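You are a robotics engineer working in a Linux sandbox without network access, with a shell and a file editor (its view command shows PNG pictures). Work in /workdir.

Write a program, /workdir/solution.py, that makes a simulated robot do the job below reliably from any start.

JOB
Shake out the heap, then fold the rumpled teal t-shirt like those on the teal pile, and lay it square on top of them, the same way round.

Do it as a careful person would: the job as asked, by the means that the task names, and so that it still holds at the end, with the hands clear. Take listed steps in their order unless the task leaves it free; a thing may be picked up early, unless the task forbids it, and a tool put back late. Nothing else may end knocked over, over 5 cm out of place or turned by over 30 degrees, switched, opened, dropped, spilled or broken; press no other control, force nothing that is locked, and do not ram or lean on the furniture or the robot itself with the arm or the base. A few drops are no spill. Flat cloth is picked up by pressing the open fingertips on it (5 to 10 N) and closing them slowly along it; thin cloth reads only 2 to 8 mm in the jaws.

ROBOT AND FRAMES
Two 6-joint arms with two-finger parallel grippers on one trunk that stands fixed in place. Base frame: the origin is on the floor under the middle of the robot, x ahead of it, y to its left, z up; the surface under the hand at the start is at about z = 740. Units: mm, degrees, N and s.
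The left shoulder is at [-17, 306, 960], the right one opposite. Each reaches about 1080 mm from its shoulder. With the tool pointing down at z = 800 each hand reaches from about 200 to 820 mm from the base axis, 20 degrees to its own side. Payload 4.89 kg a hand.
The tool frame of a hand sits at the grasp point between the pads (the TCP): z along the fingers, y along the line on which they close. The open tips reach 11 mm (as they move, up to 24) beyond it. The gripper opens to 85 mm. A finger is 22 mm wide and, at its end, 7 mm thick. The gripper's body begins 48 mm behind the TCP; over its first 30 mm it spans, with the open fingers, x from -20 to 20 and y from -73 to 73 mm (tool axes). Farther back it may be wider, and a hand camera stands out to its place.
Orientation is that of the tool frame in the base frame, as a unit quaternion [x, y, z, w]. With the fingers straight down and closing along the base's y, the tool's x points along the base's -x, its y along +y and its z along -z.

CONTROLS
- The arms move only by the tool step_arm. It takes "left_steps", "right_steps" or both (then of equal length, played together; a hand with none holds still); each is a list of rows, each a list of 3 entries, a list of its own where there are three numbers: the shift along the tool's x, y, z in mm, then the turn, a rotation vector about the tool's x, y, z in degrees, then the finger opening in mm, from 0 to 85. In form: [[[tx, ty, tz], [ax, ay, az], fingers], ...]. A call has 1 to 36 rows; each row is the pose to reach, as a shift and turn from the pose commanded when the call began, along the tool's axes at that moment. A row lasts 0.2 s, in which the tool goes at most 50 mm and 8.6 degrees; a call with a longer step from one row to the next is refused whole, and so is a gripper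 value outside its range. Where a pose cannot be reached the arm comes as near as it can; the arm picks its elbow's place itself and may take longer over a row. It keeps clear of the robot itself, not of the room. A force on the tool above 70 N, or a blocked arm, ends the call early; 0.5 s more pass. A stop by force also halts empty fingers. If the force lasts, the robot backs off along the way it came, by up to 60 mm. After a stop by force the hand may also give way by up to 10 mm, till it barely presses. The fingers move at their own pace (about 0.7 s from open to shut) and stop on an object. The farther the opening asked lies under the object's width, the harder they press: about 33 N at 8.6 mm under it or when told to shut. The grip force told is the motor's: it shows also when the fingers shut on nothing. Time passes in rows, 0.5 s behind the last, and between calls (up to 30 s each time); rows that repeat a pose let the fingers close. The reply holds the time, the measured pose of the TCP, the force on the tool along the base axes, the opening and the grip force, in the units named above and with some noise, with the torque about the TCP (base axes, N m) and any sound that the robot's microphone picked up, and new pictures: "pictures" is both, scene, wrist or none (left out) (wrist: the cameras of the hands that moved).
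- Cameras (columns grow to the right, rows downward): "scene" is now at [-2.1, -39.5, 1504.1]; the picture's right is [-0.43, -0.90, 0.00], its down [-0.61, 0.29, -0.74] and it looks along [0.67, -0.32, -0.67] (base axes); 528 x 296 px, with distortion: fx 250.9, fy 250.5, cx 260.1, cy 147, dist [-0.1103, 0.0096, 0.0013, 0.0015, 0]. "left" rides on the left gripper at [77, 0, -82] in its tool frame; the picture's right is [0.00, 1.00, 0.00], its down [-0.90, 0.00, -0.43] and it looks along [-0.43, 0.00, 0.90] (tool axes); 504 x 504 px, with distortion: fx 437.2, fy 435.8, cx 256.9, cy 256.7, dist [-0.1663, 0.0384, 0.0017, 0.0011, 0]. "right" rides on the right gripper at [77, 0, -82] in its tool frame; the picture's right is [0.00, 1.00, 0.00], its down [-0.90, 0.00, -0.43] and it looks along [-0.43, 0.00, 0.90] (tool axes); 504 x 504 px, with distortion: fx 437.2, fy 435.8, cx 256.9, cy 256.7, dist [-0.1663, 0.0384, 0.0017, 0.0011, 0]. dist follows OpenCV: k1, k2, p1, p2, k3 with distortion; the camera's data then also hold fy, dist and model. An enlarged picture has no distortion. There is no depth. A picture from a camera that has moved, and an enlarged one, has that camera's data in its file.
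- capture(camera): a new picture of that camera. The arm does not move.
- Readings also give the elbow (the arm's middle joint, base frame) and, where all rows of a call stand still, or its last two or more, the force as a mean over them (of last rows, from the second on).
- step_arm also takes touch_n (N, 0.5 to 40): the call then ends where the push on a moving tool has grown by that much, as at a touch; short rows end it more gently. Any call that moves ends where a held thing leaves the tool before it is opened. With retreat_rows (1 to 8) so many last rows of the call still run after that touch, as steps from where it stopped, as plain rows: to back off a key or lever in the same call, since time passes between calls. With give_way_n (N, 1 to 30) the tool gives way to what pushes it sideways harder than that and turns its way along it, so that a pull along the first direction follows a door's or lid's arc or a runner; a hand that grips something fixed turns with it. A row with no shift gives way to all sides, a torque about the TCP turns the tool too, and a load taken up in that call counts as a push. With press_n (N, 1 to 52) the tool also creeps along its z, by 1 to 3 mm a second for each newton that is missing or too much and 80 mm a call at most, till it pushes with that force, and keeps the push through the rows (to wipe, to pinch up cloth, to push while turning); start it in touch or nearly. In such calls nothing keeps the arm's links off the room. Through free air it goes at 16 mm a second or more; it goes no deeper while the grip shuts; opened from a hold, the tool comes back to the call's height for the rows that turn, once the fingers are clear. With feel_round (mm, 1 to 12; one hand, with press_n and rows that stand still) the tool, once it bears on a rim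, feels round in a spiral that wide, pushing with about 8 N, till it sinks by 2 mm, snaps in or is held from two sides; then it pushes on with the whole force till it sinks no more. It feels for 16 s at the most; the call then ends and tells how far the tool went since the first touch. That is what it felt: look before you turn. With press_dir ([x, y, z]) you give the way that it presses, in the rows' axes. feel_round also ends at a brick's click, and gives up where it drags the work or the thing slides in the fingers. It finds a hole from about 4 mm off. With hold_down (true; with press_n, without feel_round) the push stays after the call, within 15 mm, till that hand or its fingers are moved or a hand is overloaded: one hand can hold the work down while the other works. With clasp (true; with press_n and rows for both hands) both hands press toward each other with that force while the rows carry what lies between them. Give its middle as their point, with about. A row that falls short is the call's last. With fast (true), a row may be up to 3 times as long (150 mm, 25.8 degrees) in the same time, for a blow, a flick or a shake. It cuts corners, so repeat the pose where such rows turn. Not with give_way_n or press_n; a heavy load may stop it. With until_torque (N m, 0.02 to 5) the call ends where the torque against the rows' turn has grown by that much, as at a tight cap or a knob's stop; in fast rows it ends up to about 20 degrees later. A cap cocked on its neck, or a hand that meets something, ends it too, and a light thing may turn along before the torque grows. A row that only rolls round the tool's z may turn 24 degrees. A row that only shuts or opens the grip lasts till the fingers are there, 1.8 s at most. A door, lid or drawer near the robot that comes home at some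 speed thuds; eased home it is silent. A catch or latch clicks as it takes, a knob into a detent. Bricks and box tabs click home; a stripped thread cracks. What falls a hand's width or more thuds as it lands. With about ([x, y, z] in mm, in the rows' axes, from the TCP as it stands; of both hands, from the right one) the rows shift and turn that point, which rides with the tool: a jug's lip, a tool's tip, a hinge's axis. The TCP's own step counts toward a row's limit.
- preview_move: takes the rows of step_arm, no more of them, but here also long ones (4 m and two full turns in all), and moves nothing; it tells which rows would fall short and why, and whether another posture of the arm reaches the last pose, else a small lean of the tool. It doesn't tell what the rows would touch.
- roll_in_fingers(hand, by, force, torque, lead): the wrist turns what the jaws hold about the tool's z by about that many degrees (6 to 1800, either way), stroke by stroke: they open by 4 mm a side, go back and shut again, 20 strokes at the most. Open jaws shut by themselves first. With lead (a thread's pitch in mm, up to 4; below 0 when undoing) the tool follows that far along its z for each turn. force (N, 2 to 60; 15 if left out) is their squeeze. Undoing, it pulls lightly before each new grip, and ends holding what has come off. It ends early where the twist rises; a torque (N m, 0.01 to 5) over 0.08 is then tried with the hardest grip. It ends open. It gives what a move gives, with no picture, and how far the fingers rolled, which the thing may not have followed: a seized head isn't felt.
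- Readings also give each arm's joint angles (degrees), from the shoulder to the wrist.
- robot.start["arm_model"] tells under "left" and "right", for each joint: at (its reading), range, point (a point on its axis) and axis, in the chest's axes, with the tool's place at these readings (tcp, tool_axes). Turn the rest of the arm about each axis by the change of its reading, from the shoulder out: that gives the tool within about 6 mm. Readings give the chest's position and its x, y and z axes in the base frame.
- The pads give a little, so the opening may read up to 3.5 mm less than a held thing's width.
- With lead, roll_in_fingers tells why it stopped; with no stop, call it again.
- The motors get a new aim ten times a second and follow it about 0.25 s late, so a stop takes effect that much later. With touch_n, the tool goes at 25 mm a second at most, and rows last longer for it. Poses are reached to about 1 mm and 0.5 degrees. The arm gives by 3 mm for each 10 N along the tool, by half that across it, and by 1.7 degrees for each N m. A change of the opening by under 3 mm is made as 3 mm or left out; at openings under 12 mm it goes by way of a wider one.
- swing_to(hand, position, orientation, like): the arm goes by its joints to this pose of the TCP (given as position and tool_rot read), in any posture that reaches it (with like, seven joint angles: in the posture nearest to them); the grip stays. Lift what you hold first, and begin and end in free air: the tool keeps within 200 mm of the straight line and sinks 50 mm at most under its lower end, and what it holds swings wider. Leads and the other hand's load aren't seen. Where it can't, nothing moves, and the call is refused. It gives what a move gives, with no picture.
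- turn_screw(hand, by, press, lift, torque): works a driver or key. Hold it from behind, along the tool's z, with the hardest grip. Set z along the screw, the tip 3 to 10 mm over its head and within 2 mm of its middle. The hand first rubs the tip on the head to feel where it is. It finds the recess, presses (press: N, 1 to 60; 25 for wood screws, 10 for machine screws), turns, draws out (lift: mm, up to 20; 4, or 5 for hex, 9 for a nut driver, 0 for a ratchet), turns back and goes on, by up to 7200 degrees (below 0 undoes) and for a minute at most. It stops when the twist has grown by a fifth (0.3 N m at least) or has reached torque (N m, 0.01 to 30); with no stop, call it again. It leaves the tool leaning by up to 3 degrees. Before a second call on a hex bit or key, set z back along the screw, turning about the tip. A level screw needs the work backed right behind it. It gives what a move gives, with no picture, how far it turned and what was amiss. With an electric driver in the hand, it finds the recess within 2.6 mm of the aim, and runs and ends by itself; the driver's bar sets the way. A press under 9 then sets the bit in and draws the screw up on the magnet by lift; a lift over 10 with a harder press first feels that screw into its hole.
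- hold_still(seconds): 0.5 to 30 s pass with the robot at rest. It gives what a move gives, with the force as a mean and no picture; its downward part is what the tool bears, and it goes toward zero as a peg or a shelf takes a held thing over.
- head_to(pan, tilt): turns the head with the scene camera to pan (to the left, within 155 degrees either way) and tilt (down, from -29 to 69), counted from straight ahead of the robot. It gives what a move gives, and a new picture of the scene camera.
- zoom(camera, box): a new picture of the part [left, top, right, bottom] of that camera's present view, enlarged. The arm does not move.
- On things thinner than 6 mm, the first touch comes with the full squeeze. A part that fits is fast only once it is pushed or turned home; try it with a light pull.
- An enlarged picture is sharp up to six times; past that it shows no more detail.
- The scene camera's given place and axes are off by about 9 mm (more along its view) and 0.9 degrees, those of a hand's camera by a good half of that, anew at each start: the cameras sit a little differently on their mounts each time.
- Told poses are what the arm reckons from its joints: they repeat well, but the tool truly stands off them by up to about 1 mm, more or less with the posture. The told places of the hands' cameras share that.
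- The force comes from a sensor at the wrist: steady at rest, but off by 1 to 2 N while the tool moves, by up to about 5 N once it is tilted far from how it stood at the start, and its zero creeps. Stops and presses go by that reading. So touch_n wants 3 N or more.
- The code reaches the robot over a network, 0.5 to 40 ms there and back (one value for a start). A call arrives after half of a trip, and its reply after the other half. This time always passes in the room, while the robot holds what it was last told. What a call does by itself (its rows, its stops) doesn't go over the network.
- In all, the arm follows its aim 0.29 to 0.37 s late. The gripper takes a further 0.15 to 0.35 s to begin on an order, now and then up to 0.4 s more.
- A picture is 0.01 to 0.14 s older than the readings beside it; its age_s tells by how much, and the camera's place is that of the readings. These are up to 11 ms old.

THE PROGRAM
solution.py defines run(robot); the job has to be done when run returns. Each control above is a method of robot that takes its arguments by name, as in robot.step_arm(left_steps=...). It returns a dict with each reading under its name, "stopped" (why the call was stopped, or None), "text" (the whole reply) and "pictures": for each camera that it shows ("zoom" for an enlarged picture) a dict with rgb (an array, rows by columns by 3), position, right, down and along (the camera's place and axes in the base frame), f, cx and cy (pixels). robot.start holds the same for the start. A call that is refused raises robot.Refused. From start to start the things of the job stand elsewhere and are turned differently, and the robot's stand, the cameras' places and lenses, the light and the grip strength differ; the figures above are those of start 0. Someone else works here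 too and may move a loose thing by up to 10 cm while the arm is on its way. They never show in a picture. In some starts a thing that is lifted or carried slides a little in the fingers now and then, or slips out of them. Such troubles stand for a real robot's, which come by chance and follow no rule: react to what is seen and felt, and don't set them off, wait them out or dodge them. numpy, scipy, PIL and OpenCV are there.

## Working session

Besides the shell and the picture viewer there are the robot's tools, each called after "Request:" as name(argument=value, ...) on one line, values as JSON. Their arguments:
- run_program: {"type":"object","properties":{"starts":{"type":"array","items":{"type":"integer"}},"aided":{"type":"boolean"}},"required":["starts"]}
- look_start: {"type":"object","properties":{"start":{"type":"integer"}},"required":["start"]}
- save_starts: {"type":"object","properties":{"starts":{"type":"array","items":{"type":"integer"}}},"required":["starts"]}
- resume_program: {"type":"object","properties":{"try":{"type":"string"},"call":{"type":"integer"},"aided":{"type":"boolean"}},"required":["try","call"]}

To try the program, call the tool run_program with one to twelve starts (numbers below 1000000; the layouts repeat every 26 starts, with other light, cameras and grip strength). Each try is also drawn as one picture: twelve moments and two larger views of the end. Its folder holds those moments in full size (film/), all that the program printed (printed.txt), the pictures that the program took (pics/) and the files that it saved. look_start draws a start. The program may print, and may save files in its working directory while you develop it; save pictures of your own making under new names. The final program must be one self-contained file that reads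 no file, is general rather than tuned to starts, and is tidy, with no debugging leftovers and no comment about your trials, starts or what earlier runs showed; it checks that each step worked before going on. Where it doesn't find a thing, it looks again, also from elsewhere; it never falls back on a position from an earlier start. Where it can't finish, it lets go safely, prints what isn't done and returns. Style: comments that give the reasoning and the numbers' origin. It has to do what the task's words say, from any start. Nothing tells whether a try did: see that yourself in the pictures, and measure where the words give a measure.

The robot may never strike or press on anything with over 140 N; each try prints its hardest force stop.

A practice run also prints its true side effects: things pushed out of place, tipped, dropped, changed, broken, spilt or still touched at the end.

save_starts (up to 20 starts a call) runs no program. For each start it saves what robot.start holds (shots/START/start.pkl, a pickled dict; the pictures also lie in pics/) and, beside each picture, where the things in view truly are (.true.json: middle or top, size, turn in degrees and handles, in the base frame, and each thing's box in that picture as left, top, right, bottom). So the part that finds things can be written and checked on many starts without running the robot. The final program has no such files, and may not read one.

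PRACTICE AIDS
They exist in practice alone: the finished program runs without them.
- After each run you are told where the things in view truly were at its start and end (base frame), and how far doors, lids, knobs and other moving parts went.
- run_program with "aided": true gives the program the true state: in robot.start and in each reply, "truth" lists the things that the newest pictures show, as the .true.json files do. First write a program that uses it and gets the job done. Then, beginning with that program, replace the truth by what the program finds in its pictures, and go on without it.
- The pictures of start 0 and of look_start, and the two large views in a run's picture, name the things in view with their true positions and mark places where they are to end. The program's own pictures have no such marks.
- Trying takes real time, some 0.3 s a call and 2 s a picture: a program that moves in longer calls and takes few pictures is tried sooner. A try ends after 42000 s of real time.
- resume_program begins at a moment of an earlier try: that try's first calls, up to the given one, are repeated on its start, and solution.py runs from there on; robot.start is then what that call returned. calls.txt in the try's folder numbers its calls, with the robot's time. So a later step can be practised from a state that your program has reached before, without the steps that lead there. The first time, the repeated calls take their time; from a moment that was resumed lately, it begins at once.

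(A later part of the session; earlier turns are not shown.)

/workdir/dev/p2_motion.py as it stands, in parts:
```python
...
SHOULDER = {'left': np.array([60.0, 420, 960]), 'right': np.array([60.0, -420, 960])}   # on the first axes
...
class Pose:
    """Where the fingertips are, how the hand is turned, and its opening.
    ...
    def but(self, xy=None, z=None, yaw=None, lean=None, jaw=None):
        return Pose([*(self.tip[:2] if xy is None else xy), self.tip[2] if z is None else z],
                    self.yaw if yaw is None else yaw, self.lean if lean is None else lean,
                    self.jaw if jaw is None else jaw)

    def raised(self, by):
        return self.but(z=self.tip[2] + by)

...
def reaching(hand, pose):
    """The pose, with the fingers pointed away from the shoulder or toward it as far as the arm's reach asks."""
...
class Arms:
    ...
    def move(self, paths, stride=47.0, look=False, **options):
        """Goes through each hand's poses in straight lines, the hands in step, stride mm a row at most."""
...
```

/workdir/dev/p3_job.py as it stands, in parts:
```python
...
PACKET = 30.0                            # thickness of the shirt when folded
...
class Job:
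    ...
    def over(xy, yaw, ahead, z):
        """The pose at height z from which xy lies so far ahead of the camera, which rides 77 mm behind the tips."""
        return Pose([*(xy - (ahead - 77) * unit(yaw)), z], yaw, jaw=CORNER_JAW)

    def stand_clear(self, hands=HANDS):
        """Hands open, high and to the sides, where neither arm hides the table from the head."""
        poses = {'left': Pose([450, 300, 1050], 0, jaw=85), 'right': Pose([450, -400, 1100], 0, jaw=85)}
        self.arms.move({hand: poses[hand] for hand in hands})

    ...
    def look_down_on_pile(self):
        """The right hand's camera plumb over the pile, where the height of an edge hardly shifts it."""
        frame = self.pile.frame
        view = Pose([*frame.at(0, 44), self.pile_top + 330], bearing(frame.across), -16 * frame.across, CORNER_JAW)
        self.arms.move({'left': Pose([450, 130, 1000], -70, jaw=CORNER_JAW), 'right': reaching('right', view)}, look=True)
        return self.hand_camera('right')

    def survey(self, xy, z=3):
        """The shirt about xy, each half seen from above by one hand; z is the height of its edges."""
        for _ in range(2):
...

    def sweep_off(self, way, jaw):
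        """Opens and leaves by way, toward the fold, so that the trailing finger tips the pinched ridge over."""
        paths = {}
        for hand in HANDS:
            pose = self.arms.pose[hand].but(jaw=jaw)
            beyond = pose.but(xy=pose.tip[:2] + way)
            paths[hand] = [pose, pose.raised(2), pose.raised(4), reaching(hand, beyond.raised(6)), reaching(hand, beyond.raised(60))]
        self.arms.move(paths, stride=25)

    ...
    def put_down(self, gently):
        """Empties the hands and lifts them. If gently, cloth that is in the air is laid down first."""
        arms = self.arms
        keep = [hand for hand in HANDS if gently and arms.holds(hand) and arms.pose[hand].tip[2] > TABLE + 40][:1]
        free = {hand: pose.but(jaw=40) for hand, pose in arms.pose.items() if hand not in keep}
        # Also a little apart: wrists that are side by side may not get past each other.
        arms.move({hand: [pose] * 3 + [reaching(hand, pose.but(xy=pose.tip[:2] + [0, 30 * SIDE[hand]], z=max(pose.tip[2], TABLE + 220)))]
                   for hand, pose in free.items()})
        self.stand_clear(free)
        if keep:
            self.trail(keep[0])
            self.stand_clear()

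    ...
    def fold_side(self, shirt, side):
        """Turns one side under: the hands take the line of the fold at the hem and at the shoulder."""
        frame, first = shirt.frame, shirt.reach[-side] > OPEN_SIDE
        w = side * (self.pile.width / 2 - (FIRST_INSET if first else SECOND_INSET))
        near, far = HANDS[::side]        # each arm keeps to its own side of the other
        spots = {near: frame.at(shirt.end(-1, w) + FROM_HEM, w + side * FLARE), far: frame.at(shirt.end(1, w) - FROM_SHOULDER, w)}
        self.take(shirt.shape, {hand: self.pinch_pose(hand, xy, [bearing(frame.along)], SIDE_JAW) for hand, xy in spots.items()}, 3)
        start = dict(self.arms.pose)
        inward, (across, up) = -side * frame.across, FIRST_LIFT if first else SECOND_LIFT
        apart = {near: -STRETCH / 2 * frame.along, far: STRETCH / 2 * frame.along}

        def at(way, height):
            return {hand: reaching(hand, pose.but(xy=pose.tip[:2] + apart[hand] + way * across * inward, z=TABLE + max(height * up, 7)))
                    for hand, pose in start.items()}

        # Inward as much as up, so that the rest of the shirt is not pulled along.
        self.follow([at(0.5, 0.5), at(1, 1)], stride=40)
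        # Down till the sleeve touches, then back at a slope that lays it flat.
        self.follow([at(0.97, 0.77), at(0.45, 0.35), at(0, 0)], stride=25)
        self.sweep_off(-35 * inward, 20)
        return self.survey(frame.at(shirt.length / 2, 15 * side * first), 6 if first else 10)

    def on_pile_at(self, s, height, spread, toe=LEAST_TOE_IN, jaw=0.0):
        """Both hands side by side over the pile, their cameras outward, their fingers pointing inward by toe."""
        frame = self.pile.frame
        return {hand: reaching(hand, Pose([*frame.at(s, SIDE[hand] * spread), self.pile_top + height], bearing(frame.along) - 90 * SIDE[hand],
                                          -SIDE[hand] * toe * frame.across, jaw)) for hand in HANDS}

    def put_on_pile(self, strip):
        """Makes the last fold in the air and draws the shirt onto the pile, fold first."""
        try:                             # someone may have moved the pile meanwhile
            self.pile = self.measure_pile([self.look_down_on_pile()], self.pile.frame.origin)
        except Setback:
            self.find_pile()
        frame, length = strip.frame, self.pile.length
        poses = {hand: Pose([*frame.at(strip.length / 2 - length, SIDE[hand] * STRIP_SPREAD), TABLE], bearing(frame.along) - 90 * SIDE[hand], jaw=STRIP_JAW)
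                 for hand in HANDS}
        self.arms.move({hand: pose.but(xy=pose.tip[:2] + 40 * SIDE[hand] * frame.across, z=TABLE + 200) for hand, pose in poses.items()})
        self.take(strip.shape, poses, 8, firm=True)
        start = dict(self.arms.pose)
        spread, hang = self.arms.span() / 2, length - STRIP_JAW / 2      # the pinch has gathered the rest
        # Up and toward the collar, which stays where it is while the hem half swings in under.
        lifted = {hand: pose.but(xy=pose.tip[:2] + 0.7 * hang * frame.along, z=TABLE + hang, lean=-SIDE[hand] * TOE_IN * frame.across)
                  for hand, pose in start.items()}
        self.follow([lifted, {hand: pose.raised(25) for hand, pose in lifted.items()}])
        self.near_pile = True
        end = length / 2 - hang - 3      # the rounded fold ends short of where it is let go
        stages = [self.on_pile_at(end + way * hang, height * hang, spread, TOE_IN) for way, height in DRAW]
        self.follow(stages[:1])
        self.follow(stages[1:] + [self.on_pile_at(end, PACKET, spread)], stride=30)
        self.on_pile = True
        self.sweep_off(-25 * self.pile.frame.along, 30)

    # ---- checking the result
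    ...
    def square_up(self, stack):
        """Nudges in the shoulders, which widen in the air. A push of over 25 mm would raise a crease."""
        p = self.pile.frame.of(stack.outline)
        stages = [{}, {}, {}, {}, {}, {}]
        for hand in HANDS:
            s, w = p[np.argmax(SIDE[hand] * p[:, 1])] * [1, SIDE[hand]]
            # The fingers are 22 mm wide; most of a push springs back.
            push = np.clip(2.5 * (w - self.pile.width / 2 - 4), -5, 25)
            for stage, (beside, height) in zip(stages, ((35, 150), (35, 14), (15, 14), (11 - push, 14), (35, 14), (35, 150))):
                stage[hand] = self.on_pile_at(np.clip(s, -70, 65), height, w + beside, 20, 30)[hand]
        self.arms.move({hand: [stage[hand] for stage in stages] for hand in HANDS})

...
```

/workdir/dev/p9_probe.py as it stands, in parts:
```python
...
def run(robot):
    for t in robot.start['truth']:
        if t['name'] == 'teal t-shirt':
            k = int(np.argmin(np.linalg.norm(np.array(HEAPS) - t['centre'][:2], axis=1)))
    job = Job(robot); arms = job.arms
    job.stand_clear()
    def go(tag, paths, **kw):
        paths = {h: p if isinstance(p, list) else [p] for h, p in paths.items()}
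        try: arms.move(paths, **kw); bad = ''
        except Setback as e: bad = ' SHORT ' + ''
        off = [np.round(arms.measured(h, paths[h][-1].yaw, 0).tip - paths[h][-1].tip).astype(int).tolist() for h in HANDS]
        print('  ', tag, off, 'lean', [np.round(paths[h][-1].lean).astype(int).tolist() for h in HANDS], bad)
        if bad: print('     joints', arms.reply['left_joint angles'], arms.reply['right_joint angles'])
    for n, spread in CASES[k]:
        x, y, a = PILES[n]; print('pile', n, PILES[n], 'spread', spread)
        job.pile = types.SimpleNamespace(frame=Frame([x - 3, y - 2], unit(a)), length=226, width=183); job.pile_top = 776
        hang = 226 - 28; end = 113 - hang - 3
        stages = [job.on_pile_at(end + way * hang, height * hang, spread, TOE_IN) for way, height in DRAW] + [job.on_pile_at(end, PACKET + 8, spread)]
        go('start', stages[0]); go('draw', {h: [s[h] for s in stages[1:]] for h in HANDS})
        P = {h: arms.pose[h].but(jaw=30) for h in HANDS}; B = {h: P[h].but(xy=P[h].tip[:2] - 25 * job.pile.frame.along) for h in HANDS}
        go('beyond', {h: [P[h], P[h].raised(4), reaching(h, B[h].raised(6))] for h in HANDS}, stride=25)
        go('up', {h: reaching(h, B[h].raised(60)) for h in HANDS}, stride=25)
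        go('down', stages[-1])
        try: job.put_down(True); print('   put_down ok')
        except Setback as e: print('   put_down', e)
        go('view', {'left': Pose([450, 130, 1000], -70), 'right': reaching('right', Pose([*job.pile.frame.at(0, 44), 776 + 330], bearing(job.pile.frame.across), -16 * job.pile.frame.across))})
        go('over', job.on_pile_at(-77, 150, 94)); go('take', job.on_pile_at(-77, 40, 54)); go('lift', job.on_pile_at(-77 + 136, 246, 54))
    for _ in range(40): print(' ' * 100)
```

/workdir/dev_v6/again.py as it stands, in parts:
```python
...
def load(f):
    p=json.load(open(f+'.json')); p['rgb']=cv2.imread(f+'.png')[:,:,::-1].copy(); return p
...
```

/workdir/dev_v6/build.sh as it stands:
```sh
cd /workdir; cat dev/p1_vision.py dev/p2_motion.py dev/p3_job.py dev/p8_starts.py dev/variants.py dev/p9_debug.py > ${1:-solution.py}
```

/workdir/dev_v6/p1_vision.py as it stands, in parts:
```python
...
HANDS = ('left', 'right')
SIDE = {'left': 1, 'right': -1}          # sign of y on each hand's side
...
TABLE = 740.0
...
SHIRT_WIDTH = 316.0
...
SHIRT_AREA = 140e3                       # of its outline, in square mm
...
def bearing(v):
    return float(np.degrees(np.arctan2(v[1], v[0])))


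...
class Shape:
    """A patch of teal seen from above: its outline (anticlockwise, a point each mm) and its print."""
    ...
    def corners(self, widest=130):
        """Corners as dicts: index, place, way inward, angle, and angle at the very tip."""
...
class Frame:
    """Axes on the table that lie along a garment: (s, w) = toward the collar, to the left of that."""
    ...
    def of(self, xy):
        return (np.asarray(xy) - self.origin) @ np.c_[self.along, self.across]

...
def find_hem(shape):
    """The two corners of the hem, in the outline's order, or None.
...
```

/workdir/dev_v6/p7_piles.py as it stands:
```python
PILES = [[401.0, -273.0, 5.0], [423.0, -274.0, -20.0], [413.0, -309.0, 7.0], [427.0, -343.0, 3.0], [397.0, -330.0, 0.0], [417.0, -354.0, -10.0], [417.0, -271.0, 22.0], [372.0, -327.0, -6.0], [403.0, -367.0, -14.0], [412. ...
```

```bash
cd /workdir; python3 - <<'EOF'
p = open('dev/p3_job.py').read()
def sub(a, b):
    global p
    assert p.count(a) == 1, (p.count(a), a)
    p = p.replace(a, b)
sub('''    def sweep_off(self, way, jaw):
        """Opens and leaves by way, toward the fold, so that the trailing finger tips the pinched ridge over."""
        paths = {}
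        for hand in HANDS:
            pose = self.arms.pose[hand].but(jaw=jaw)
            beyond = pose.but(xy=pose.tip[:2] + way)
            paths[hand] = [pose, pose.raised(2), pose.raised(4), reaching(hand, beyond.raised(6)), reaching(hand, beyond.raised(60))]
''', '''    def sweep_off(self, beyond):
        """Opens and leaves by these poses beyond the fold, so that the trailing finger tips the pinched ridge over."""
        paths = {}
        for hand, goal in beyond.items():
            pose = self.arms.pose[hand].but(jaw=goal.jaw)
            paths[hand] = [pose, pose.raised(2), pose.raised(4), goal.raised(6), reaching(hand, goal.raised(60))]
''')
sub("""        self.sweep_off(-35 * inward, 20)
""", """        self.sweep_off({hand: pose.but(jaw=20) for hand, pose in at(-35 / across, 0).items()})
""")
sub("""        self.sweep_off(-25 * self.pile.frame.along, 30)
""", """        self.sweep_off(self.on_pile_at(end - 25, PACKET, spread, jaw=30))
""")
sub("""        frame = self.pile.frame
        return {hand: reaching(hand, Pose([*frame.at(s, SIDE[hand] * spread), self.pile_top + height], bearing(frame.along) - 90 * SIDE[hand],
                                          -SIDE[hand] * toe * frame.across, jaw)) for hand in HANDS}
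""", """        frame = self.pile.frame
        # Within 250 mm of the right arm's first axis the left camera meets that shoulder; a degree of lean gains 2.3 mm.
        lean = np.clip((275 - np.linalg.norm(frame.at(s, 0) - SHOULDER['right'][:2])) / 2.3, 0, 34)
        z = self.pile_top + height + jaw / 2 * np.sin(np.radians(lean))  # one finger then hangs lower
        return {hand: reaching(hand, Pose([*frame.at(s, SIDE[hand] * spread), z], bearing(frame.along) - 90 * SIDE[hand],
                                          -SIDE[hand] * toe * frame.across - lean * frame.along, jaw)) for hand in HANDS}
""")
sub("""        # Also a little apart: wrists that are side by side may not get past each other.
        arms.move({hand: [pose] * 3 + [reaching(hand, pose.but(xy=pose.tip[:2] + [0, 30 * SIDE[hand]], z=max(pose.tip[2], TABLE + 220)))]
                   for hand, pose in free.items()})
""", """        # Up, and forward too where a shoulder would be in the way.
        arms.move({hand: [pose] * 3 + [reaching(hand, Pose(np.maximum(pose.tip, [400, -np.inf, TABLE + 220]), pose.yaw, pose.lean, pose.jaw))]
                   for hand, pose in free.items()})
""")
open('dev/p3_job.py', 'w').write(p)

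p = open('dev/p9_probe.py').read()
i, j = p.index("        P = {h: arms.pose"), p.index("        go('down'")
p = p[:i] + """        try: job.sweep_off(job.on_pile_at(end - 25, PACKET + 4, spread, jaw=30)); print('   sweep ok', [np.round(arms.pose[h].lean) for h in HANDS])
        except Setback as e: print('   sweep SHORT', e)
""" + p[j:]
p = p.replace("""go('over', job.on_pile_at(-77, 150, 94)); go('take', job.on_pile_at(-77, 40, 54))""", """go('sq0', job.on_pile_at(-70, 150, 135, 20, 30)); go('sq1', job.on_pile_at(-70, 30, 135, 20, 30)); go('sq2', job.on_pile_at(-70, 30, 90, 20, 30)); go('over', job.on_pile_at(-77, 150, 94, jaw=56)); go('take', job.on_pile_at(-77, 30, 54, jaw=46))""")
p = p.replace("    for _ in range(40)", "    print('stops', STOPS)\n    for _ in range(40)").replace("    job.stand_clear()\n", """    job.stand_clear()
    STOPS = []; inner = robot.step_arm
    def step(**k):
        r = inner(**k); STOPS.append(int(max(np.linalg.norm(r[h + '_ft_force']) for h in HANDS))); return r
    arms.robot = types.SimpleNamespace(step_arm=step)
""")
open('dev/p9_probe.py', 'w').write(p)
EOF
cat > /tmp/cases.py <<'EOF'
PILES += [[372, -367, 22], [372, -367, -22], [372, -367, 0], [372, -242, 22], [372, -300, 22], [458, -367, 22], [360, -330, 10], [385, -380, 17]]
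CASES = {0: [(7, 54)], 1: [(25, 54), (22, 54)], 2: [(26, 54)], 3: [(27, 54), (28, 54)], 4: [(30, 54), (32, 54)], 5: [(33, 54), (31, 54)]}
EOF
cat dev/p1_vision.py dev/p2_motion.py dev/p3_job.py dev/p8_starts.py dev/p7_piles.py /tmp/cases.py dev/p9_probe.py > solution.py; python3 -m py_compile solution.py
```

```text
(no output)
```

Request:
run_program(starts=[0,1,2,3,4,5], aided=true)

```text
start 0: the program ran to its end; ended at 32 s after 14 calls; force stops 0; side effects: none; picture: runs/020_start0/film.png
truly, at the start (base frame, mm): teal t-shirt middle [752.0, -382.0, 772.0], its own corners (two of the hem, then the upper outer ends) [[673.0, -377.0, 741.0], [746.0, -378.0, 741.0], [789.0, -486.0, 741.0], [707.0, -299.0, 741.0]], the middle of its top edge [833.0, -415.0, 745.0], 20% lying open; folded teal t-shirt middle [401.0, -273.0, 777.0], turned -85.0 degrees; folded teal t-shirt middle [403.0, -279.0, 756.0], turned -88.0 degrees; shirt board middle [401.0, -278.0, 743.0], turned -87.0 degrees
truly, at the end (base frame, mm): teal t-shirt middle [752.0, -382.0, 772.0], its own corners (two of the hem, then the upper outer ends) [[673.0, -377.0, 741.0], [746.0, -378.0, 741.0], [789.0, -486.0, 741.0], [707.0, -299.0, 741.0]], the middle of its top edge [833.0, -415.0, 745.0], 20% lying open; folded teal t-shirt middle [401.0, -273.0, 777.0], turned -85.0 degrees; folded teal t-shirt middle [403.0, -279.0, 756.0], turned -88.0 degrees; shirt board middle [401.0, -278.0, 743.0], turned -87.0 degrees

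start 1: the program ran to its end; ended at 59 s after 27 calls; force stops 0; side effects: none; picture: runs/020_start1/film.png
truly, at the start (base frame, mm): teal t-shirt middle [669.0, -367.0, 772.0], its own corners (two of the hem, then the upper outer ends) [[590.0, -372.0, 741.0], [662.0, -363.0, 741.0], [719.0, -465.0, 741.0], [613.0, -290.0, 741.0]], the middle of its top edge [753.0, -389.0, 745.0], 21% lying open; folded teal t-shirt middle [423.0, -274.0, 777.0], turned -110.0 degrees; folded teal t-shirt middle [418.0, -279.0, 756.0], turned -113.0 degrees; shirt board middle [420.0, -278.0, 743.0], turned -111.0 degrees
truly, at the end (base frame, mm): teal t-shirt middle [669.0, -367.0, 772.0], its own corners (two of the hem, then the upper outer ends) [[590.0, -372.0, 741.0], [662.0, -363.0, 741.0], [719.0, -465.0, 741.0], [613.0, -290.0, 741.0]], the middle of its top edge [753.0, -389.0, 745.0], 21% lying open; folded teal t-shirt middle [423.0, -274.0, 777.0], turned -110.0 degrees; folded teal t-shirt middle [418.0, -279.0, 756.0], turned -113.0 degrees; shirt board middle [420.0, -278.0, 743.0], turned -111.0 degrees

start 2: the program ran to its end; ended at 33 s after 14 calls; force stops 0; side effects: none; picture: runs/020_start2/film.png
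truly, at the start (base frame, mm): teal t-shirt middle [672.0, -384.0, 772.0], its own corners (two of the hem, then the upper outer ends) [[593.0, -375.0, 741.0], [665.0, -380.0, 741.0], [703.0, -490.0, 741.0], [631.0, -299.0, 741.0]], the middle of its top edge [750.0, -422.0, 745.0], 21% lying open; folded teal t-shirt middle [413.0, -309.0, 777.0], turned -83.0 degrees; folded teal t-shirt middle [415.0, -313.0, 756.0], turned -86.0 degrees; shirt board middle [412.0, -314.0, 743.0], turned -85.0 degrees
truly, at the end (base frame, mm): teal t-shirt middle [672.0, -384.0, 772.0], its own corners (two of the hem, then the upper outer ends) [[593.0, -375.0, 741.0], [665.0, -380.0, 741.0], [703.0, -490.0, 741.0], [631.0, -299.0, 741.0]], the middle of its top edge [750.0, -422.0, 745.0], 21% lying open; folded teal t-shirt middle [413.0, -309.0, 777.0], turned -83.0 degrees; folded teal t-shirt middle [415.0, -313.0, 756.0], turned -86.0 degrees; shirt board middle [412.0, -314.0, 743.0], turned -85.0 degrees

start 3: the program ran to its end; ended at 60 s after 27 calls; force stops 0; side effects: none; picture: runs/020_start3/film.png
truly, at the start (base frame, mm): teal t-shirt middle [696.0, -459.0, 772.0], its own corners (two of the hem, then the upper outer ends) [[621.0, -433.0, 741.0], [691.0, -453.0, 741.0], [705.0, -569.0, 741.0], [674.0, -367.0, 741.0]], the middle of its top edge [765.0, -511.0, 745.0], 21% lying open; folded teal t-shirt middle [427.0, -343.0, 777.0], turned -87.0 degrees; folded teal t-shirt middle [428.0, -350.0, 756.0], turned -90.0 degrees; shirt board middle [426.0, -348.0, 743.0], turned -88.0 degrees
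truly, at the end (base frame, mm): teal t-shirt middle [696.0, -459.0, 772.0], its own corners (two of the hem, then the upper outer ends) [[621.0, -433.0, 741.0], [691.0, -453.0, 741.0], [705.0, -569.0, 741.0], [674.0, -367.0, 741.0]], the middle of its top edge [765.0, -511.0, 745.0], 21% lying open; folded teal t-shirt middle [427.0, -343.0, 777.0], turned -87.0 degrees; folded teal t-shirt middle [428.0, -350.0, 756.0], turned -90.0 degrees; shirt board middle [426.0, -348.0, 743.0], turned -88.0 degrees

start 4: the program ran to its end; ended at 60 s after 27 calls; force stops 0; side effects: none; picture: runs/020_start4/film.png
truly, at the start (base frame, mm): teal t-shirt middle [746.0, -452.0, 772.0], its own corners (two of the hem, then the upper outer ends) [[672.0, -424.0, 741.0], [742.0, -446.0, 741.0], [752.0, -562.0, 741.0], [727.0, -359.0, 741.0]], the middle of its top edge [814.0, -506.0, 745.0], 21% lying open; folded teal t-shirt middle [397.0, -330.0, 777.0], turned -90.0 degrees; folded teal t-shirt middle [396.0, -340.0, 756.0], turned -93.0 degrees; shirt board middle [396.0, -335.0, 743.0], turned -92.0 degrees
truly, at the end (base frame, mm): teal t-shirt middle [746.0, -452.0, 772.0], its own corners (two of the hem, then the upper outer ends) [[672.0, -424.0, 741.0], [742.0, -446.0, 741.0], [752.0, -562.0, 741.0], [727.0, -359.0, 741.0]], the middle of its top edge [814.0, -506.0, 745.0], 21% lying open; folded teal t-shirt middle [397.0, -330.0, 777.0], turned -90.0 degrees; folded teal t-shirt middle [396.0, -340.0, 756.0], turned -93.0 degrees; shirt board middle [396.0, -335.0, 743.0], turned -92.0 degrees

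start 5: the program ran to its end; ended at 63 s after 27 calls; force stops 0; side effects: none; picture: runs/020_start5/film.png
truly, at the start (base frame, mm): teal t-shirt middle [709.0, -354.0, 772.0], its own corners (two of the hem, then the upper outer ends) [[635.0, -382.0, 741.0], [702.0, -353.0, 741.0], [785.0, -434.0, 741.0], [634.0, -297.0, 741.0]], the middle of its top edge [796.0, -352.0, 745.0], 20% lying open; folded teal t-shirt middle [417.0, -354.0, 777.0], turned -100.0 degrees; folded teal t-shirt middle [414.0, -366.0, 756.0], turned -103.0 degrees; shirt board middle [415.0, -358.0, 743.0], turned -101.0 degrees
truly, at the end (base frame, mm): teal t-shirt middle [709.0, -354.0, 772.0], its own corners (two of the hem, then the upper outer ends) [[635.0, -382.0, 741.0], [702.0, -353.0, 741.0], [785.0, -434.0, 741.0], [634.0, -297.0, 741.0]], the middle of its top edge [796.0, -352.0, 745.0], 20% lying open; folded teal t-shirt middle [417.0, -354.0, 777.0], turned -100.0 degrees; folded teal t-shirt middle [414.0, -366.0, 756.0], turned -103.0 degrees; shirt board middle [415.0, -358.0, 743.0], turned -101.0 degrees
```

```bash
cd /workdir; for d in runs/020_start*; do echo == $d; grep -v '^ *$' $d/printed.txt | cut -c1-150 | grep -E 'pile|SHORT|put_down|joints|draw|sweep|Error|stops'; done
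```

```text
== runs/020_start0
pile 7 [372.0, -327.0, -6.0] spread 54
   draw [[0, 0, 0], [0, -1, 0]] lean [[-14, -4], [-13, 6]] 
   sweep ok [array([-23.,  -3.]), array([-22.,   7.])]
   put_down ok
stops [0, 0, 1, 1, 0, 0, 1, 0, 0, 0, 1, 1, 0]
== runs/020_start1
pile 25 [393.0, -358.0, 17.0] spread 54
   draw [[0, -1, 0], [0, 1, 0]] lean [[-10, -8], [-13, 1]] 
   sweep ok [array([-20., -11.]), array([-23.,  -2.])]
   put_down ok
pile 22 [419.0, -339.0, 18.0] spread 54
   draw [[0, 0, -1], [0, 0, 0]] lean [[2, -5], [-2, 5]] 
   sweep ok [array([-8., -8.]), array([-11.,   2.])]
   put_down ok
stops [0, 1, 3, 1, 1, 0, 0, 1, 1, 1, 1, 1, 0, 0, 0, 1, 1, 0, 0, 0, 1, 0, 1, 1, 0, 0]
== runs/020_start2
pile 26 [372, -367, 22] spread 54
   draw [[0, 1, 0], [0, 0, -1]] lean [[-17, -12], [-21, -3]] 
   sweep ok [array([-27., -16.]), array([-30.,  -7.])]
   put_down ok
   sq1 [[5, 10, 118], [0, 0, 105]] lean [[-4, -23], [-19, 14]]  SHORT 
     joints [56.7, 24.0, 0.0, 97.7, 138.8, 74.0, -8.8] [-41.7, -5.9, 0.0, 124.0, 94.4, 92.8, -153.0]
   sq2 [[-12, 52, 118], [11, -27, 70]] lean [[-4, -23], [-19, 14]]  SHORT 
     joints [56.7, 24.0, 0.0, 97.6, 138.8, 74.0, -8.8] [-40.7, -4.5, 0.0, 128.8, 100.5, 92.4, -152.0]
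   over [[-3, 46, -6], [8, -11, -27]] lean [[-13, -11], [-17, -1]]  SHORT 
     joints [56.9, 24.9, 0.0, 95.5, 136.1, 74.1, -8.7] [-37.1, -11.8, 0.0, 130.2, 100.2, 95.5, -148.1]
   take [[-17, 79, 109], [17, -36, 71]] lean [[-13, -11], [-17, -1]]  SHORT 
     joints [57.1, 26.1, 0.0, 94.4, 135.4, 74.2, -9.1] [-34.8, -11.8, 0.0, 134.3, 105.6, 96.3, -145.9]
stops [1, 1, 1, 1, 0, 1, 0, 1, 2, 2, 1, 1, 0]
== runs/020_start3
pile 27 [372, -367, -22] spread 54
   draw [[0, 0, 0], [0, 0, 0]] lean [[-15, 1], [-11, 10]] 
   sweep ok [array([-22.,   4.]), array([-18.,  13.])]
   put_down ok
pile 28 [372, -367, 0] spread 54
   draw [[0, 1, 0], [0, 0, 0]] lean [[-21, -5], [-21, 5]] 
   sweep ok [array([-32.,  -5.]), array([-32.,   5.])]
   put_down ok
stops [1, 1, 1, 1, 1, 0, 0, 2, 2, 1, 1, 1, 0, 0, 2, 2, 1, 1, 0, 1, 1, 2, 2, 1, 1, 0]
== runs/020_start4
pile 30 [372, -300, 22] spread 54
   draw [[0, 0, 0], [-1, 0, 0]] lean [[-11, -10], [-15, -1]] 
   sweep ok [array([-21., -14.]), array([-25.,  -5.])]
   put_down ok
pile 32 [360, -330, 10] spread 54
   draw [[0, 0, 0], [0, -1, 0]] lean [[-22, -9], [-23, 1]] 
   sweep ok [array([-32., -11.]), array([-34.,  -1.])]
   put_down ok
stops [1, 1, 1, 1, 0, 0, 0, 1, 1, 0, 1, 0, 0, 0, 1, 1, 1, 1, 0, 0, 1, 1, 1, 1, 1, 0]
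== runs/020_start5
pile 33 [385, -380, 17] spread 54
   draw [[0, 0, 1], [-1, 0, 0]] lean [[-14, -9], [-17, 0]] 
   sweep ok [array([-24., -13.]), array([-27.,  -3.])]
   put_down ok
   sq1 [[1, 1, 117], [0, 0, 103]] lean [[-2, -22], [-14, 17]]  SHORT 
     joints [57.0, 26.3, 0.0, 94.0, 137.4, 76.5, -13.9] [-46.9, -7.7, 0.0, 126.1, 96.7, 89.0, -154.3]
   sq2 [[-13, 44, 117], [9, -29, 69]] lean [[-2, -22], [-14, 17]]  SHORT 
     joints [57.0, 26.3, 0.0, 94.0, 137.4, 76.5, -13.9] [-45.9, -6.3, 0.0, 130.7, 102.8, 88.6, -153.3]
   over [[-4, 39, -5], [12, -20, -47]] lean [[-9, -8], [-12, 1]]  SHORT 
     joints [57.2, 26.7, 0.0, 92.8, 135.9, 76.8, -13.8] [-45.0, -8.4, 0.0, 131.2, 102.7, 89.4, -152.1]
   take [[-12, 60, 87], [16, -38, 49]] lean [[-9, -8], [-12, 1]]  SHORT 
     joints [57.8, 31.8, 0.0, 87.5, 132.1, 77.0, -13.9] [-41.3, -10.1, 0.0, 136.9, 110.3, 91.1, -148.1]
pile 31 [458, -367, 22] spread 54
   draw [[-1, 0, 1], [1, 1, 0]] lean [[2, -5], [-2, 5]] 
   sweep ok [array([ 2., -5.]), array([-2.,  5.])]
   put_down ok
stops [1, 0, 0, 0, 0, 1, 1, 1, 1, 1, 1, 1, 0, 0, 0, 1, 0, 0, 0, 1, 1, 1, 0, 0, 1, 0]
```

```bash
cd /workdir; sed -i 's/np.clip(s, -70, 65)/np.clip(s, -40, 65)/' dev/p3_job.py; cat dev/sheet.py | head -20; python3 dev/sheet.py view/a.png 4 380 runs/016_start96/top0[6-9].png runs/016_start96/top1[0-3].png runs/016_start85/top1[0-3].png; for k in 96 85; do grep -v '^ *$' runs/016_start$k/printed.txt | sed '/solution.py/,$d' | grep -E '^>>|^\[survey|Setback|RESULT' | cut -c1-30 | tr '\n' ';'; echo; done
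```

```text
import sys,cv2,numpy as np
# sheet.py out cols height files...
out,cols,h=sys.argv[1],int(sys.argv[2]),int(sys.argv[3])
ims=[]
for f in sys.argv[4:]:
    im=cv2.imread(f); im=cv2.resize(im,(int(im.shape[1]*h/im.shape[0]),h),interpolation=cv2.INTER_CUBIC if h>im.shape[0] else cv2.INTER_AREA)
    cv2.putText(im,f[5:-4].replace('start','') if f.startswith('runs') else f,(3,14),0,0.45,(0,255,255),1); ims.append(im)
rows=[np.hstack(ims[i:i+cols]) for i in range(0,len(ims),cols)]
w=max(r.shape[1] for r in rows)
cv2.imwrite(out,np.vstack([np.pad(r,((0,0),(0,w-r.shape[1]),(0,0))) for r in rows]))
>> find_shirt t 18.6;>> shake_out t 24.7;>> shake_and_lay t 43.5;[survey 2] real 807 t 55 L z11;>> lay_out t 54.8;[survey 3] real 1476 t 84 L z1;>> fold_side t 83.9 1;[survey 4] real 1925 t 106 L z;>> fold_side t 106.3 -1;[survey 5] real 2485 t 130 L z;>> shake_by_collar t 129.8;>> shake_and_lay t 162.6;[survey 6] real 3604 t 174 L z;>> shake_out t 173.9;>> shake_and_lay t 187.8;[survey 7] real 4066 t 198 L z;>> shake_out t 198.1;>> shake_and_lay t 219.3;[survey 8] real 4690 t 230 L z;>> shake_out t 230.1;>> shake_and_lay t 246.4;[survey 9] real 5334 t 257 L z;>> shake_out t 256.6;>> shake_and_lay t 277.8;[survey 10] real 6011 t 289 L ;>> shake_out t 288.8;>> shake_and_lay t 304.2;[survey 11] real 6445 t 315 L ;>> draw_out t 315.0;>> trail t 326.5;
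>> find_shirt t 20.9;>> shake_out t 27.0;>> shake_and_lay t 53.1;[survey 2] real 1147 t 66 L z1;>> lay_out t 65.5;[survey 3] real 1765 t 93 L z1;>> fold_side t 93.2 1;[survey 4] real 2254 t 117 L z;>> fold_side t 117.3 -1;[survey 5] real 2878 t 139 L z;>> put_on_pile t 139.2;Setback: an arm fell short.;>> put_down t 167.8 True;Setback while letting go: an a;>> put_down t 169.8 True;Setback while letting go: an a;>> put_down t 171.2 False;Setback while letting go: an a;>> square_up t 175.6;>> take_off_pile t 182.4;[survey 10] real 4175 t 201 L ;>> shake_by_collar t 200.7;>> shake_and_lay t 255.0;[survey 11] real 6168 t 266 L ;>> shake_out t 266.2;>> shake_and_lay t 285.5;[survey 12] real 6731 t 296 L ;>> shake_out t 296.0;>> shake_and_lay t 317.1;[survey 13] real 7089 t 327 L ;>> shake_out t 327.3;    print('RESULT', job.do());
```

View /workdir/view/a.png

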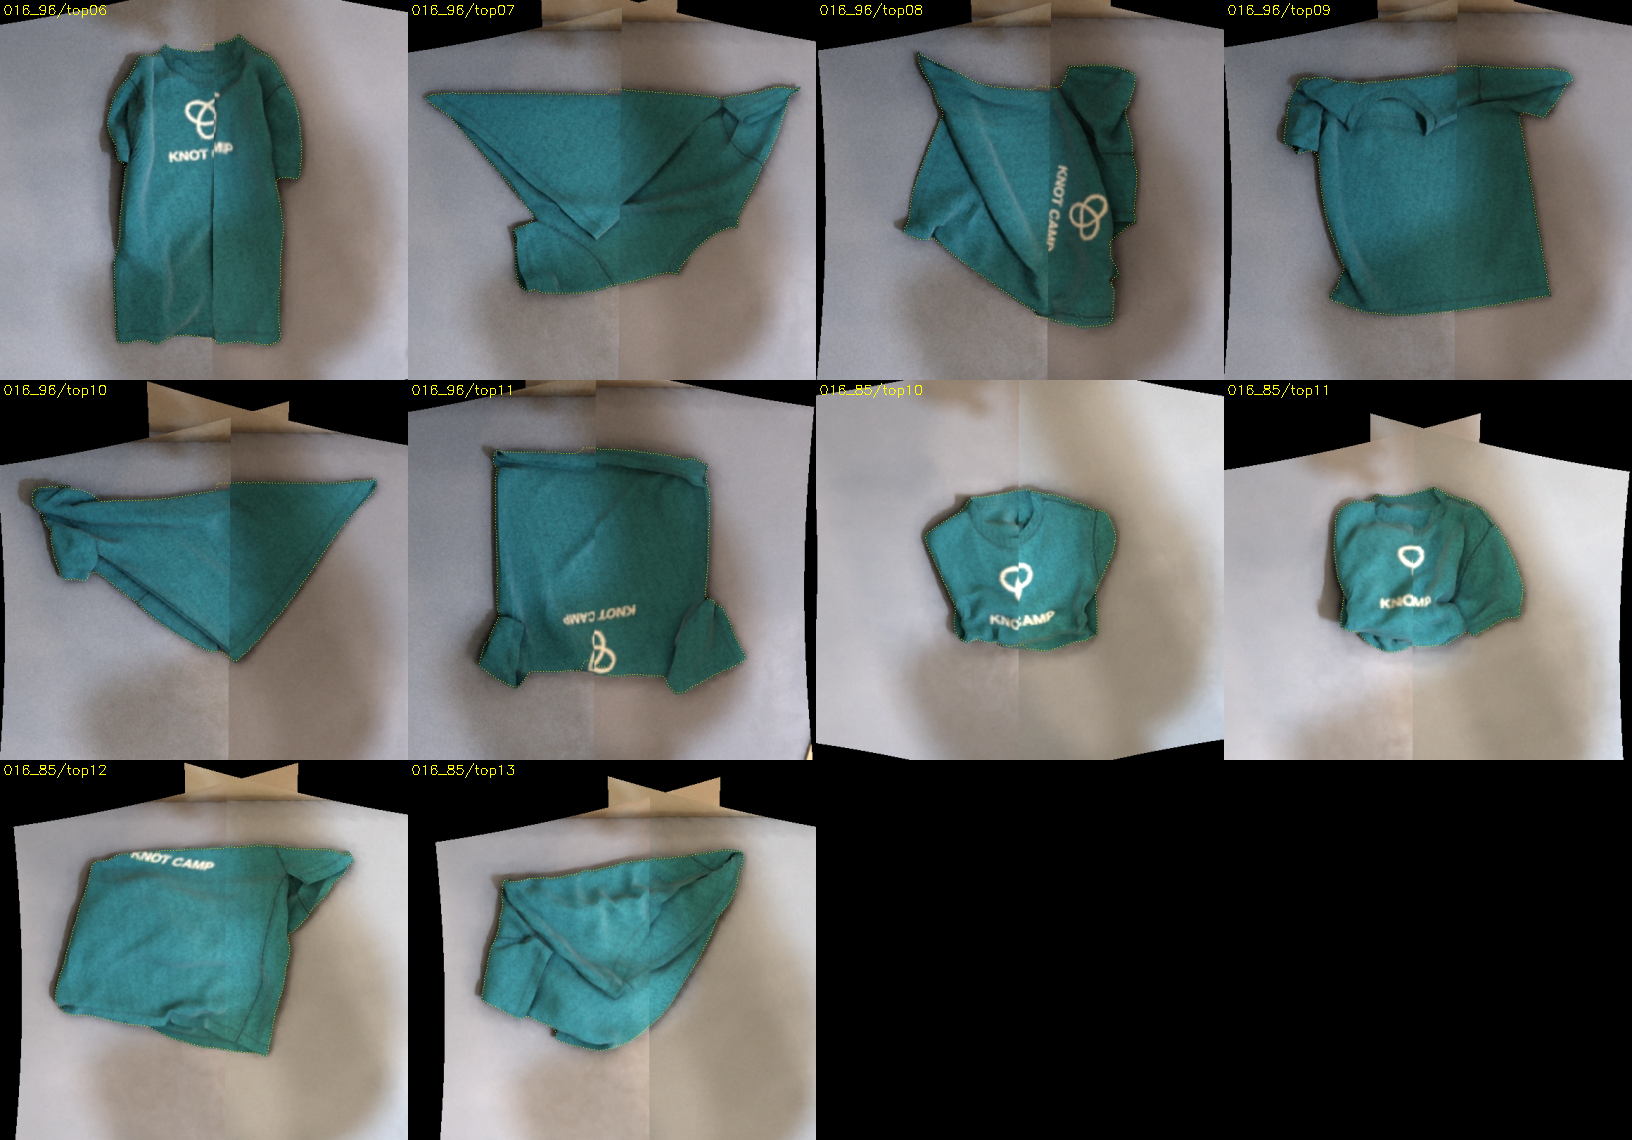

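```bash
cd /workdir; cat > dev/roc.py <<'EOF'
import sys,glob,pickle,ast,re
exec(open('/workdir/dev/p1_vision.py').read())
def cands(shape):
    out=[]; count=len(shape.outline); corners=shape.corners(140)
    for a in corners:
        for b in corners:
            chord=b['place']-a['place']; width,between=np.linalg.norm(chord),(b['index']-a['index'])%count
            if not 0.7*SHIRT_WIDTH<width<1.12*SHIRT_WIDTH or between>1.25*SHIRT_WIDTH: continue
            p=Frame(a['place'],chord).of(np.roll(shape.outline,-a['index'],axis=0))
            sides=p[-130],p[(between+130)%count]-[width,0]
            if min(s[1] for s in sides)<=95: continue
            out.append((np.abs(p[:between,1]).max()+sum(abs(s[0]) for s in sides)/2+abs(width-SHIRT_WIDTH)/3,a,b,width,np.abs(p[:between,1]).max(),sides[0][0],sides[1][0]))
    return sorted(out,key=lambda c:c[0])
rows=[]
for d in sorted(glob.glob('/workdir/runs/01[3456]_*')):
    L=open(d+'/printed.txt').read().split('\n')
    for i,l in enumerate(L):
        m=re.match(r'\[survey (\d+)\]',l)
        if not m or not L[i+1].startswith('    truth'): continue
        f=d+'/shape%02d.pkl'%int(m.group(1))
        try: x=pickle.load(open(f,'rb'))
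        except Exception: continue
        sh=Shape(*x[:3],np.zeros(len(x[0]),bool)); t=ast.literal_eval(L[i+1].split('truth',1)[1].strip())
        own=np.array(t['own_corners'])[:2,:2]; c=cands(sh)
        if not c: continue
        fl,a,b,w,bow,s0,s1=c[0]; P=np.array([a['place'],b['place']])
        err=min(np.linalg.norm(P-own,axis=1).max(),np.linalg.norm(P-own[::-1],axis=1).max())
        rows.append((fl,'%s/%s flaw %.0f area %.2f w %.0f bow %.0f sides %.0f %.0f err %.0f %s'%(d[-12:],m.group(1),fl,sh.area/SHIRT_AREA,w,bow,s0,s1,err,'ACCEPT' if find_hem(sh) else ''),err,sh.area/SHIRT_AREA))
for fl,s,err,ar in sorted(rows):
    if (fl>20 or err>35) and fl<75 and ar>0.55 and not (ar>0.85 and err<35 and 'ACCEPT' in s) and not (int(s.split(' w ')[1].split()[0])<262 and ar<0.8 and err>35 and fl>45): print(s)
print(len(rows))
EOF
python3 dev/roc.py
```

```text
/016_start85/12 flaw 17 area 0.61 w 307 bow 12 sides -2 -2 err 45 
/014_start45/15 flaw 22 area 0.82 w 296 bow 6 sides 3 -16 err 32 ACCEPT
/016_start96/4 flaw 24 area 0.80 w 260 bow 3 sides 3 2 err 44 ACCEPT
/014_start44/9 flaw 25 area 0.69 w 309 bow 16 sides -12 -2 err 4 ACCEPT
/016_start94/4 flaw 27 area 0.77 w 249 bow 2 sides 4 -1 err 64 
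/016_start98/4 flaw 29 area 0.78 w 250 bow 2 sides 5 4 err 50 
/016_start96/11 flaw 29 area 0.72 w 300 bow 14 sides -11 -9 err 38 
/016_start83/4 flaw 29 area 0.74 w 258 bow 4 sides 10 2 err 51 
/016_start83/9 flaw 29 area 0.79 w 246 bow 3 sides -5 2 err 40 
/014_start43/4 flaw 30 area 0.76 w 247 bow 4 sides 3 3 err 66 
/014_start50/4 flaw 30 area 0.72 w 244 bow 4 sides 3 2 err 43 
/014_start49/14 flaw 30 area 0.72 w 309 bow 8 sides -10 31 err 335 
/015_start53/4 flaw 33 area 0.74 w 241 bow 5 sides -5 1 err 50 
/016_start98/9 flaw 33 area 0.77 w 249 bow 6 sides 5 5 err 38 
/016_start93/4 flaw 33 area 0.76 w 251 bow 3 sides 6 11 err 47 
/015_start54/4 flaw 33 area 0.76 w 244 bow 5 sides 3 6 err 57 
/015_start62/8 flaw 34 area 0.76 w 247 bow 4 sides 7 6 err 56 
/015_start66/4 flaw 34 area 0.76 w 235 bow 5 sides -2 3 err 64 
/015_start77/8 flaw 34 area 0.79 w 291 bow 9 sides 30 4 err 12 
/014_start38/4 flaw 35 area 0.74 w 238 bow 5 sides -1 7 err 63 
/014_start33/4 flaw 36 area 0.73 w 241 bow 6 sides 7 2 err 65 
/015_start65/4 flaw 36 area 0.77 w 250 bow 7 sides 9 4 err 55 
/016_start90/4 flaw 36 area 0.80 w 246 bow 4 sides 3 15 err 44 
/014_start42/4 flaw 36 area 0.75 w 245 bow 4 sides 9 9 err 54 
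/015_start58/4 flaw 37 area 0.72 w 247 bow 7 sides 10 3 err 65 
/015_start77/7 flaw 37 area 0.66 w 312 bow 3 sides 60 6 err 3 
/015_start55/4 flaw 37 area 0.76 w 239 bow 7 sides 4 5 err 57 
/014_start50/8 flaw 38 area 0.72 w 304 bow 10 sides -11 37 err 330 
/015_start61/4 flaw 39 area 0.71 w 230 bow 5 sides 1 10 err 61 
/016_start95/4 flaw 40 area 0.76 w 233 bow 4 sides 3 15 err 55 
/014_start48/4 flaw 40 area 0.74 w 242 bow 5 sides 7 14 err 45 
/016_start85/4 flaw 40 area 0.79 w 238 bow 7 sides -5 11 err 61 
/016_start96/6 flaw 41 area 0.70 w 228 bow 9 sides -2 4 err 9 
/016_start78/4 flaw 41 area 0.74 w 238 bow 4 sides 11 12 err 56 
/016_start96/9 flaw 41 area 0.75 w 310 bow 26 sides -7 -19 err 4 
/014_start44/4 flaw 41 area 0.72 w 223 bow 5 sides 0 10 err 61 
/016_start97/4 flaw 41 area 0.76 w 247 bow 5 sides 10 17 err 51 
/015_start73/4 flaw 42 area 0.76 w 231 bow 6 sides 0 15 err 58 
016_start103/4 flaw 42 area 0.76 w 246 bow 4 sides 16 14 err 44 
/014_start49/4 flaw 43 area 0.70 w 223 bow 4 sides 4 13 err 72 
/015_start65/14 flaw 43 area 0.74 w 246 bow 11 sides 14 5 err 56 
/014_start45/14 flaw 44 area 0.78 w 302 bow 14 sides 10 -40 err 32 
/016_start82/4 flaw 45 area 0.72 w 240 bow 3 sides 17 15 err 56 
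/014_start30/4 flaw 45 area 0.75 w 232 bow 4 sides 9 16 err 66 
/014_start46/9 flaw 45 area 0.63 w 263 bow 18 sides -8 -10 err 89 
/014_start46/13 flaw 47 area 0.64 w 247 bow 18 sides 2 11 err 32 
/014_start44/11 flaw 47 area 0.56 w 325 bow 21 sides 18 -28 err 62 
/016_start93/7 flaw 50 area 0.82 w 317 bow 32 sides -27 -8 err 425 
/016_start96/8 flaw 50 area 0.64 w 351 bow 20 sides 9 -28 err 323 
/014_start45/11 flaw 52 area 0.68 w 310 bow 18 sides 45 -19 err 355 
/014_start44/6 flaw 54 area 0.65 w 305 bow 28 sides 40 -4 err 93 
/015_start65/9 flaw 54 area 0.57 w 311 bow 27 sides 50 -0 err 285 
/014_start49/7 flaw 54 area 0.63 w 224 bow 15 sides 9 8 err 24 
/014_start48/12 flaw 55 area 0.60 w 332 bow 22 sides -47 8 err 316 
/014_start44/12 flaw 57 area 0.60 w 307 bow 24 sides -28 -32 err 46 
/014_start49/6 flaw 57 area 0.67 w 244 bow 32 sides 1 -2 err 18 
/015_start65/10 flaw 58 area 0.75 w 320 bow 39 sides 34 -1 err 39 
/014_start45/5 flaw 66 area 0.57 w 300 bow 40 sides -18 22 err 260 
/014_start50/6 flaw 68 area 0.65 w 307 bow 40 sides 47 -4 err 82 
/014_start31/6 flaw 68 area 0.65 w 311 bow 39 sides 51 -4 err 93 
/014_start46/14 flaw 69 area 0.76 w 349 bow 29 sides 7 50 err 326 
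/014_start48/8 flaw 71 area 0.56 w 237 bow 16 sides -15 -40 err 25 
/015_start60/4 flaw 72 area 0.73 w 292 bow 53 sides 5 -16 err 429 
/014_start48/13 flaw 73 area 0.58 w 312 bow 23 sides -37 -60 err 58 
192
```

```bash
cd /workdir; cat >> dev/roc.py <<'EOF'
print('--- large area, narrow or flawed')
for fl,s,err,ar in sorted(rows):
    if ar>0.85 and (fl>30 or int(s.split(' w ')[1].split()[0])<285): print(s)
print('--- first shakes')
print([ (int(fl), round(float(ar),2), int(s.split(' w ')[1].split()[0])) for fl,s,err,ar in sorted(rows) if s.split(' ')[0].endswith('/2')])
EOF
python3 dev/roc.py | sed -n '/---/,$p'
```

```text
--- large area, narrow or flawed
/015_start73/3 flaw 29 area 0.94 w 283 bow 3 sides -0 29 err 18 ACCEPT
/016_start78/3 flaw 32 area 0.95 w 280 bow 7 sides -26 -0 err 10 ACCEPT
/014_start49/3 flaw 35 area 0.93 w 283 bow 8 sides -16 15 err 11 ACCEPT
/015_start63/10 flaw 36 area 0.94 w 273 bow 4 sides -8 26 err 31 ACCEPT
/014_start31/3 flaw 37 area 0.92 w 272 bow 4 sides -5 33 err 16 ACCEPT
/016_start93/10 flaw 38 area 0.89 w 264 bow 5 sides -4 27 err 24 ACCEPT
/016_start93/12 flaw 38 area 0.89 w 264 bow 5 sides -4 27 err 24 ACCEPT
/016_start93/14 flaw 38 area 0.89 w 264 bow 5 sides -4 27 err 23 ACCEPT
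/016_start82/3 flaw 43 area 0.97 w 274 bow 8 sides -27 14 err 12 ACCEPT
/016_start93/9 flaw 43 area 0.89 w 259 bow 6 sides -6 29 err 19 ACCEPT
/015_start60/3 flaw 46 area 0.95 w 259 bow 4 sides -16 32 err 29 ACCEPT
/015_start77/3 flaw 51 area 0.96 w 264 bow 10 sides -34 14 err 8 ACCEPT
/014_start48/14 flaw 79 area 0.88 w 322 bow 56 sides -23 18 err 311 
--- first shakes
[(10, 0.75, 316), (10, 0.74, 315), (10, 0.74, 314), (10, 0.74, 314), (11, 0.73, 313), (11, 0.75, 312), (11, 0.73, 313), (11, 0.75, 313), (11, 0.74, 314), (11, 0.73, 311), (11, 0.77, 319), (11, 0.75, 315), (11, 0.74, 314), (11, 0.74, 318), (11, 0.73, 314), (11, 0.73, 313), (12, 0.74, 313), (12, 0.76, 316), (12, 0.75, 315), (12, 0.76, 316), (12, 0.73, 311), (12, 0.74, 313), (12, 0.76, 314), (12, 0.74, 312), (13, 0.73, 313), (13, 0.77, 314), (13, 0.73, 312), (13, 0.72, 309), (13, 0.73, 312), (14, 0.73, 307), (15, 0.77, 309), (16, 0.75, 309), (16, 0.74, 308), (16, 0.76, 307)]
```

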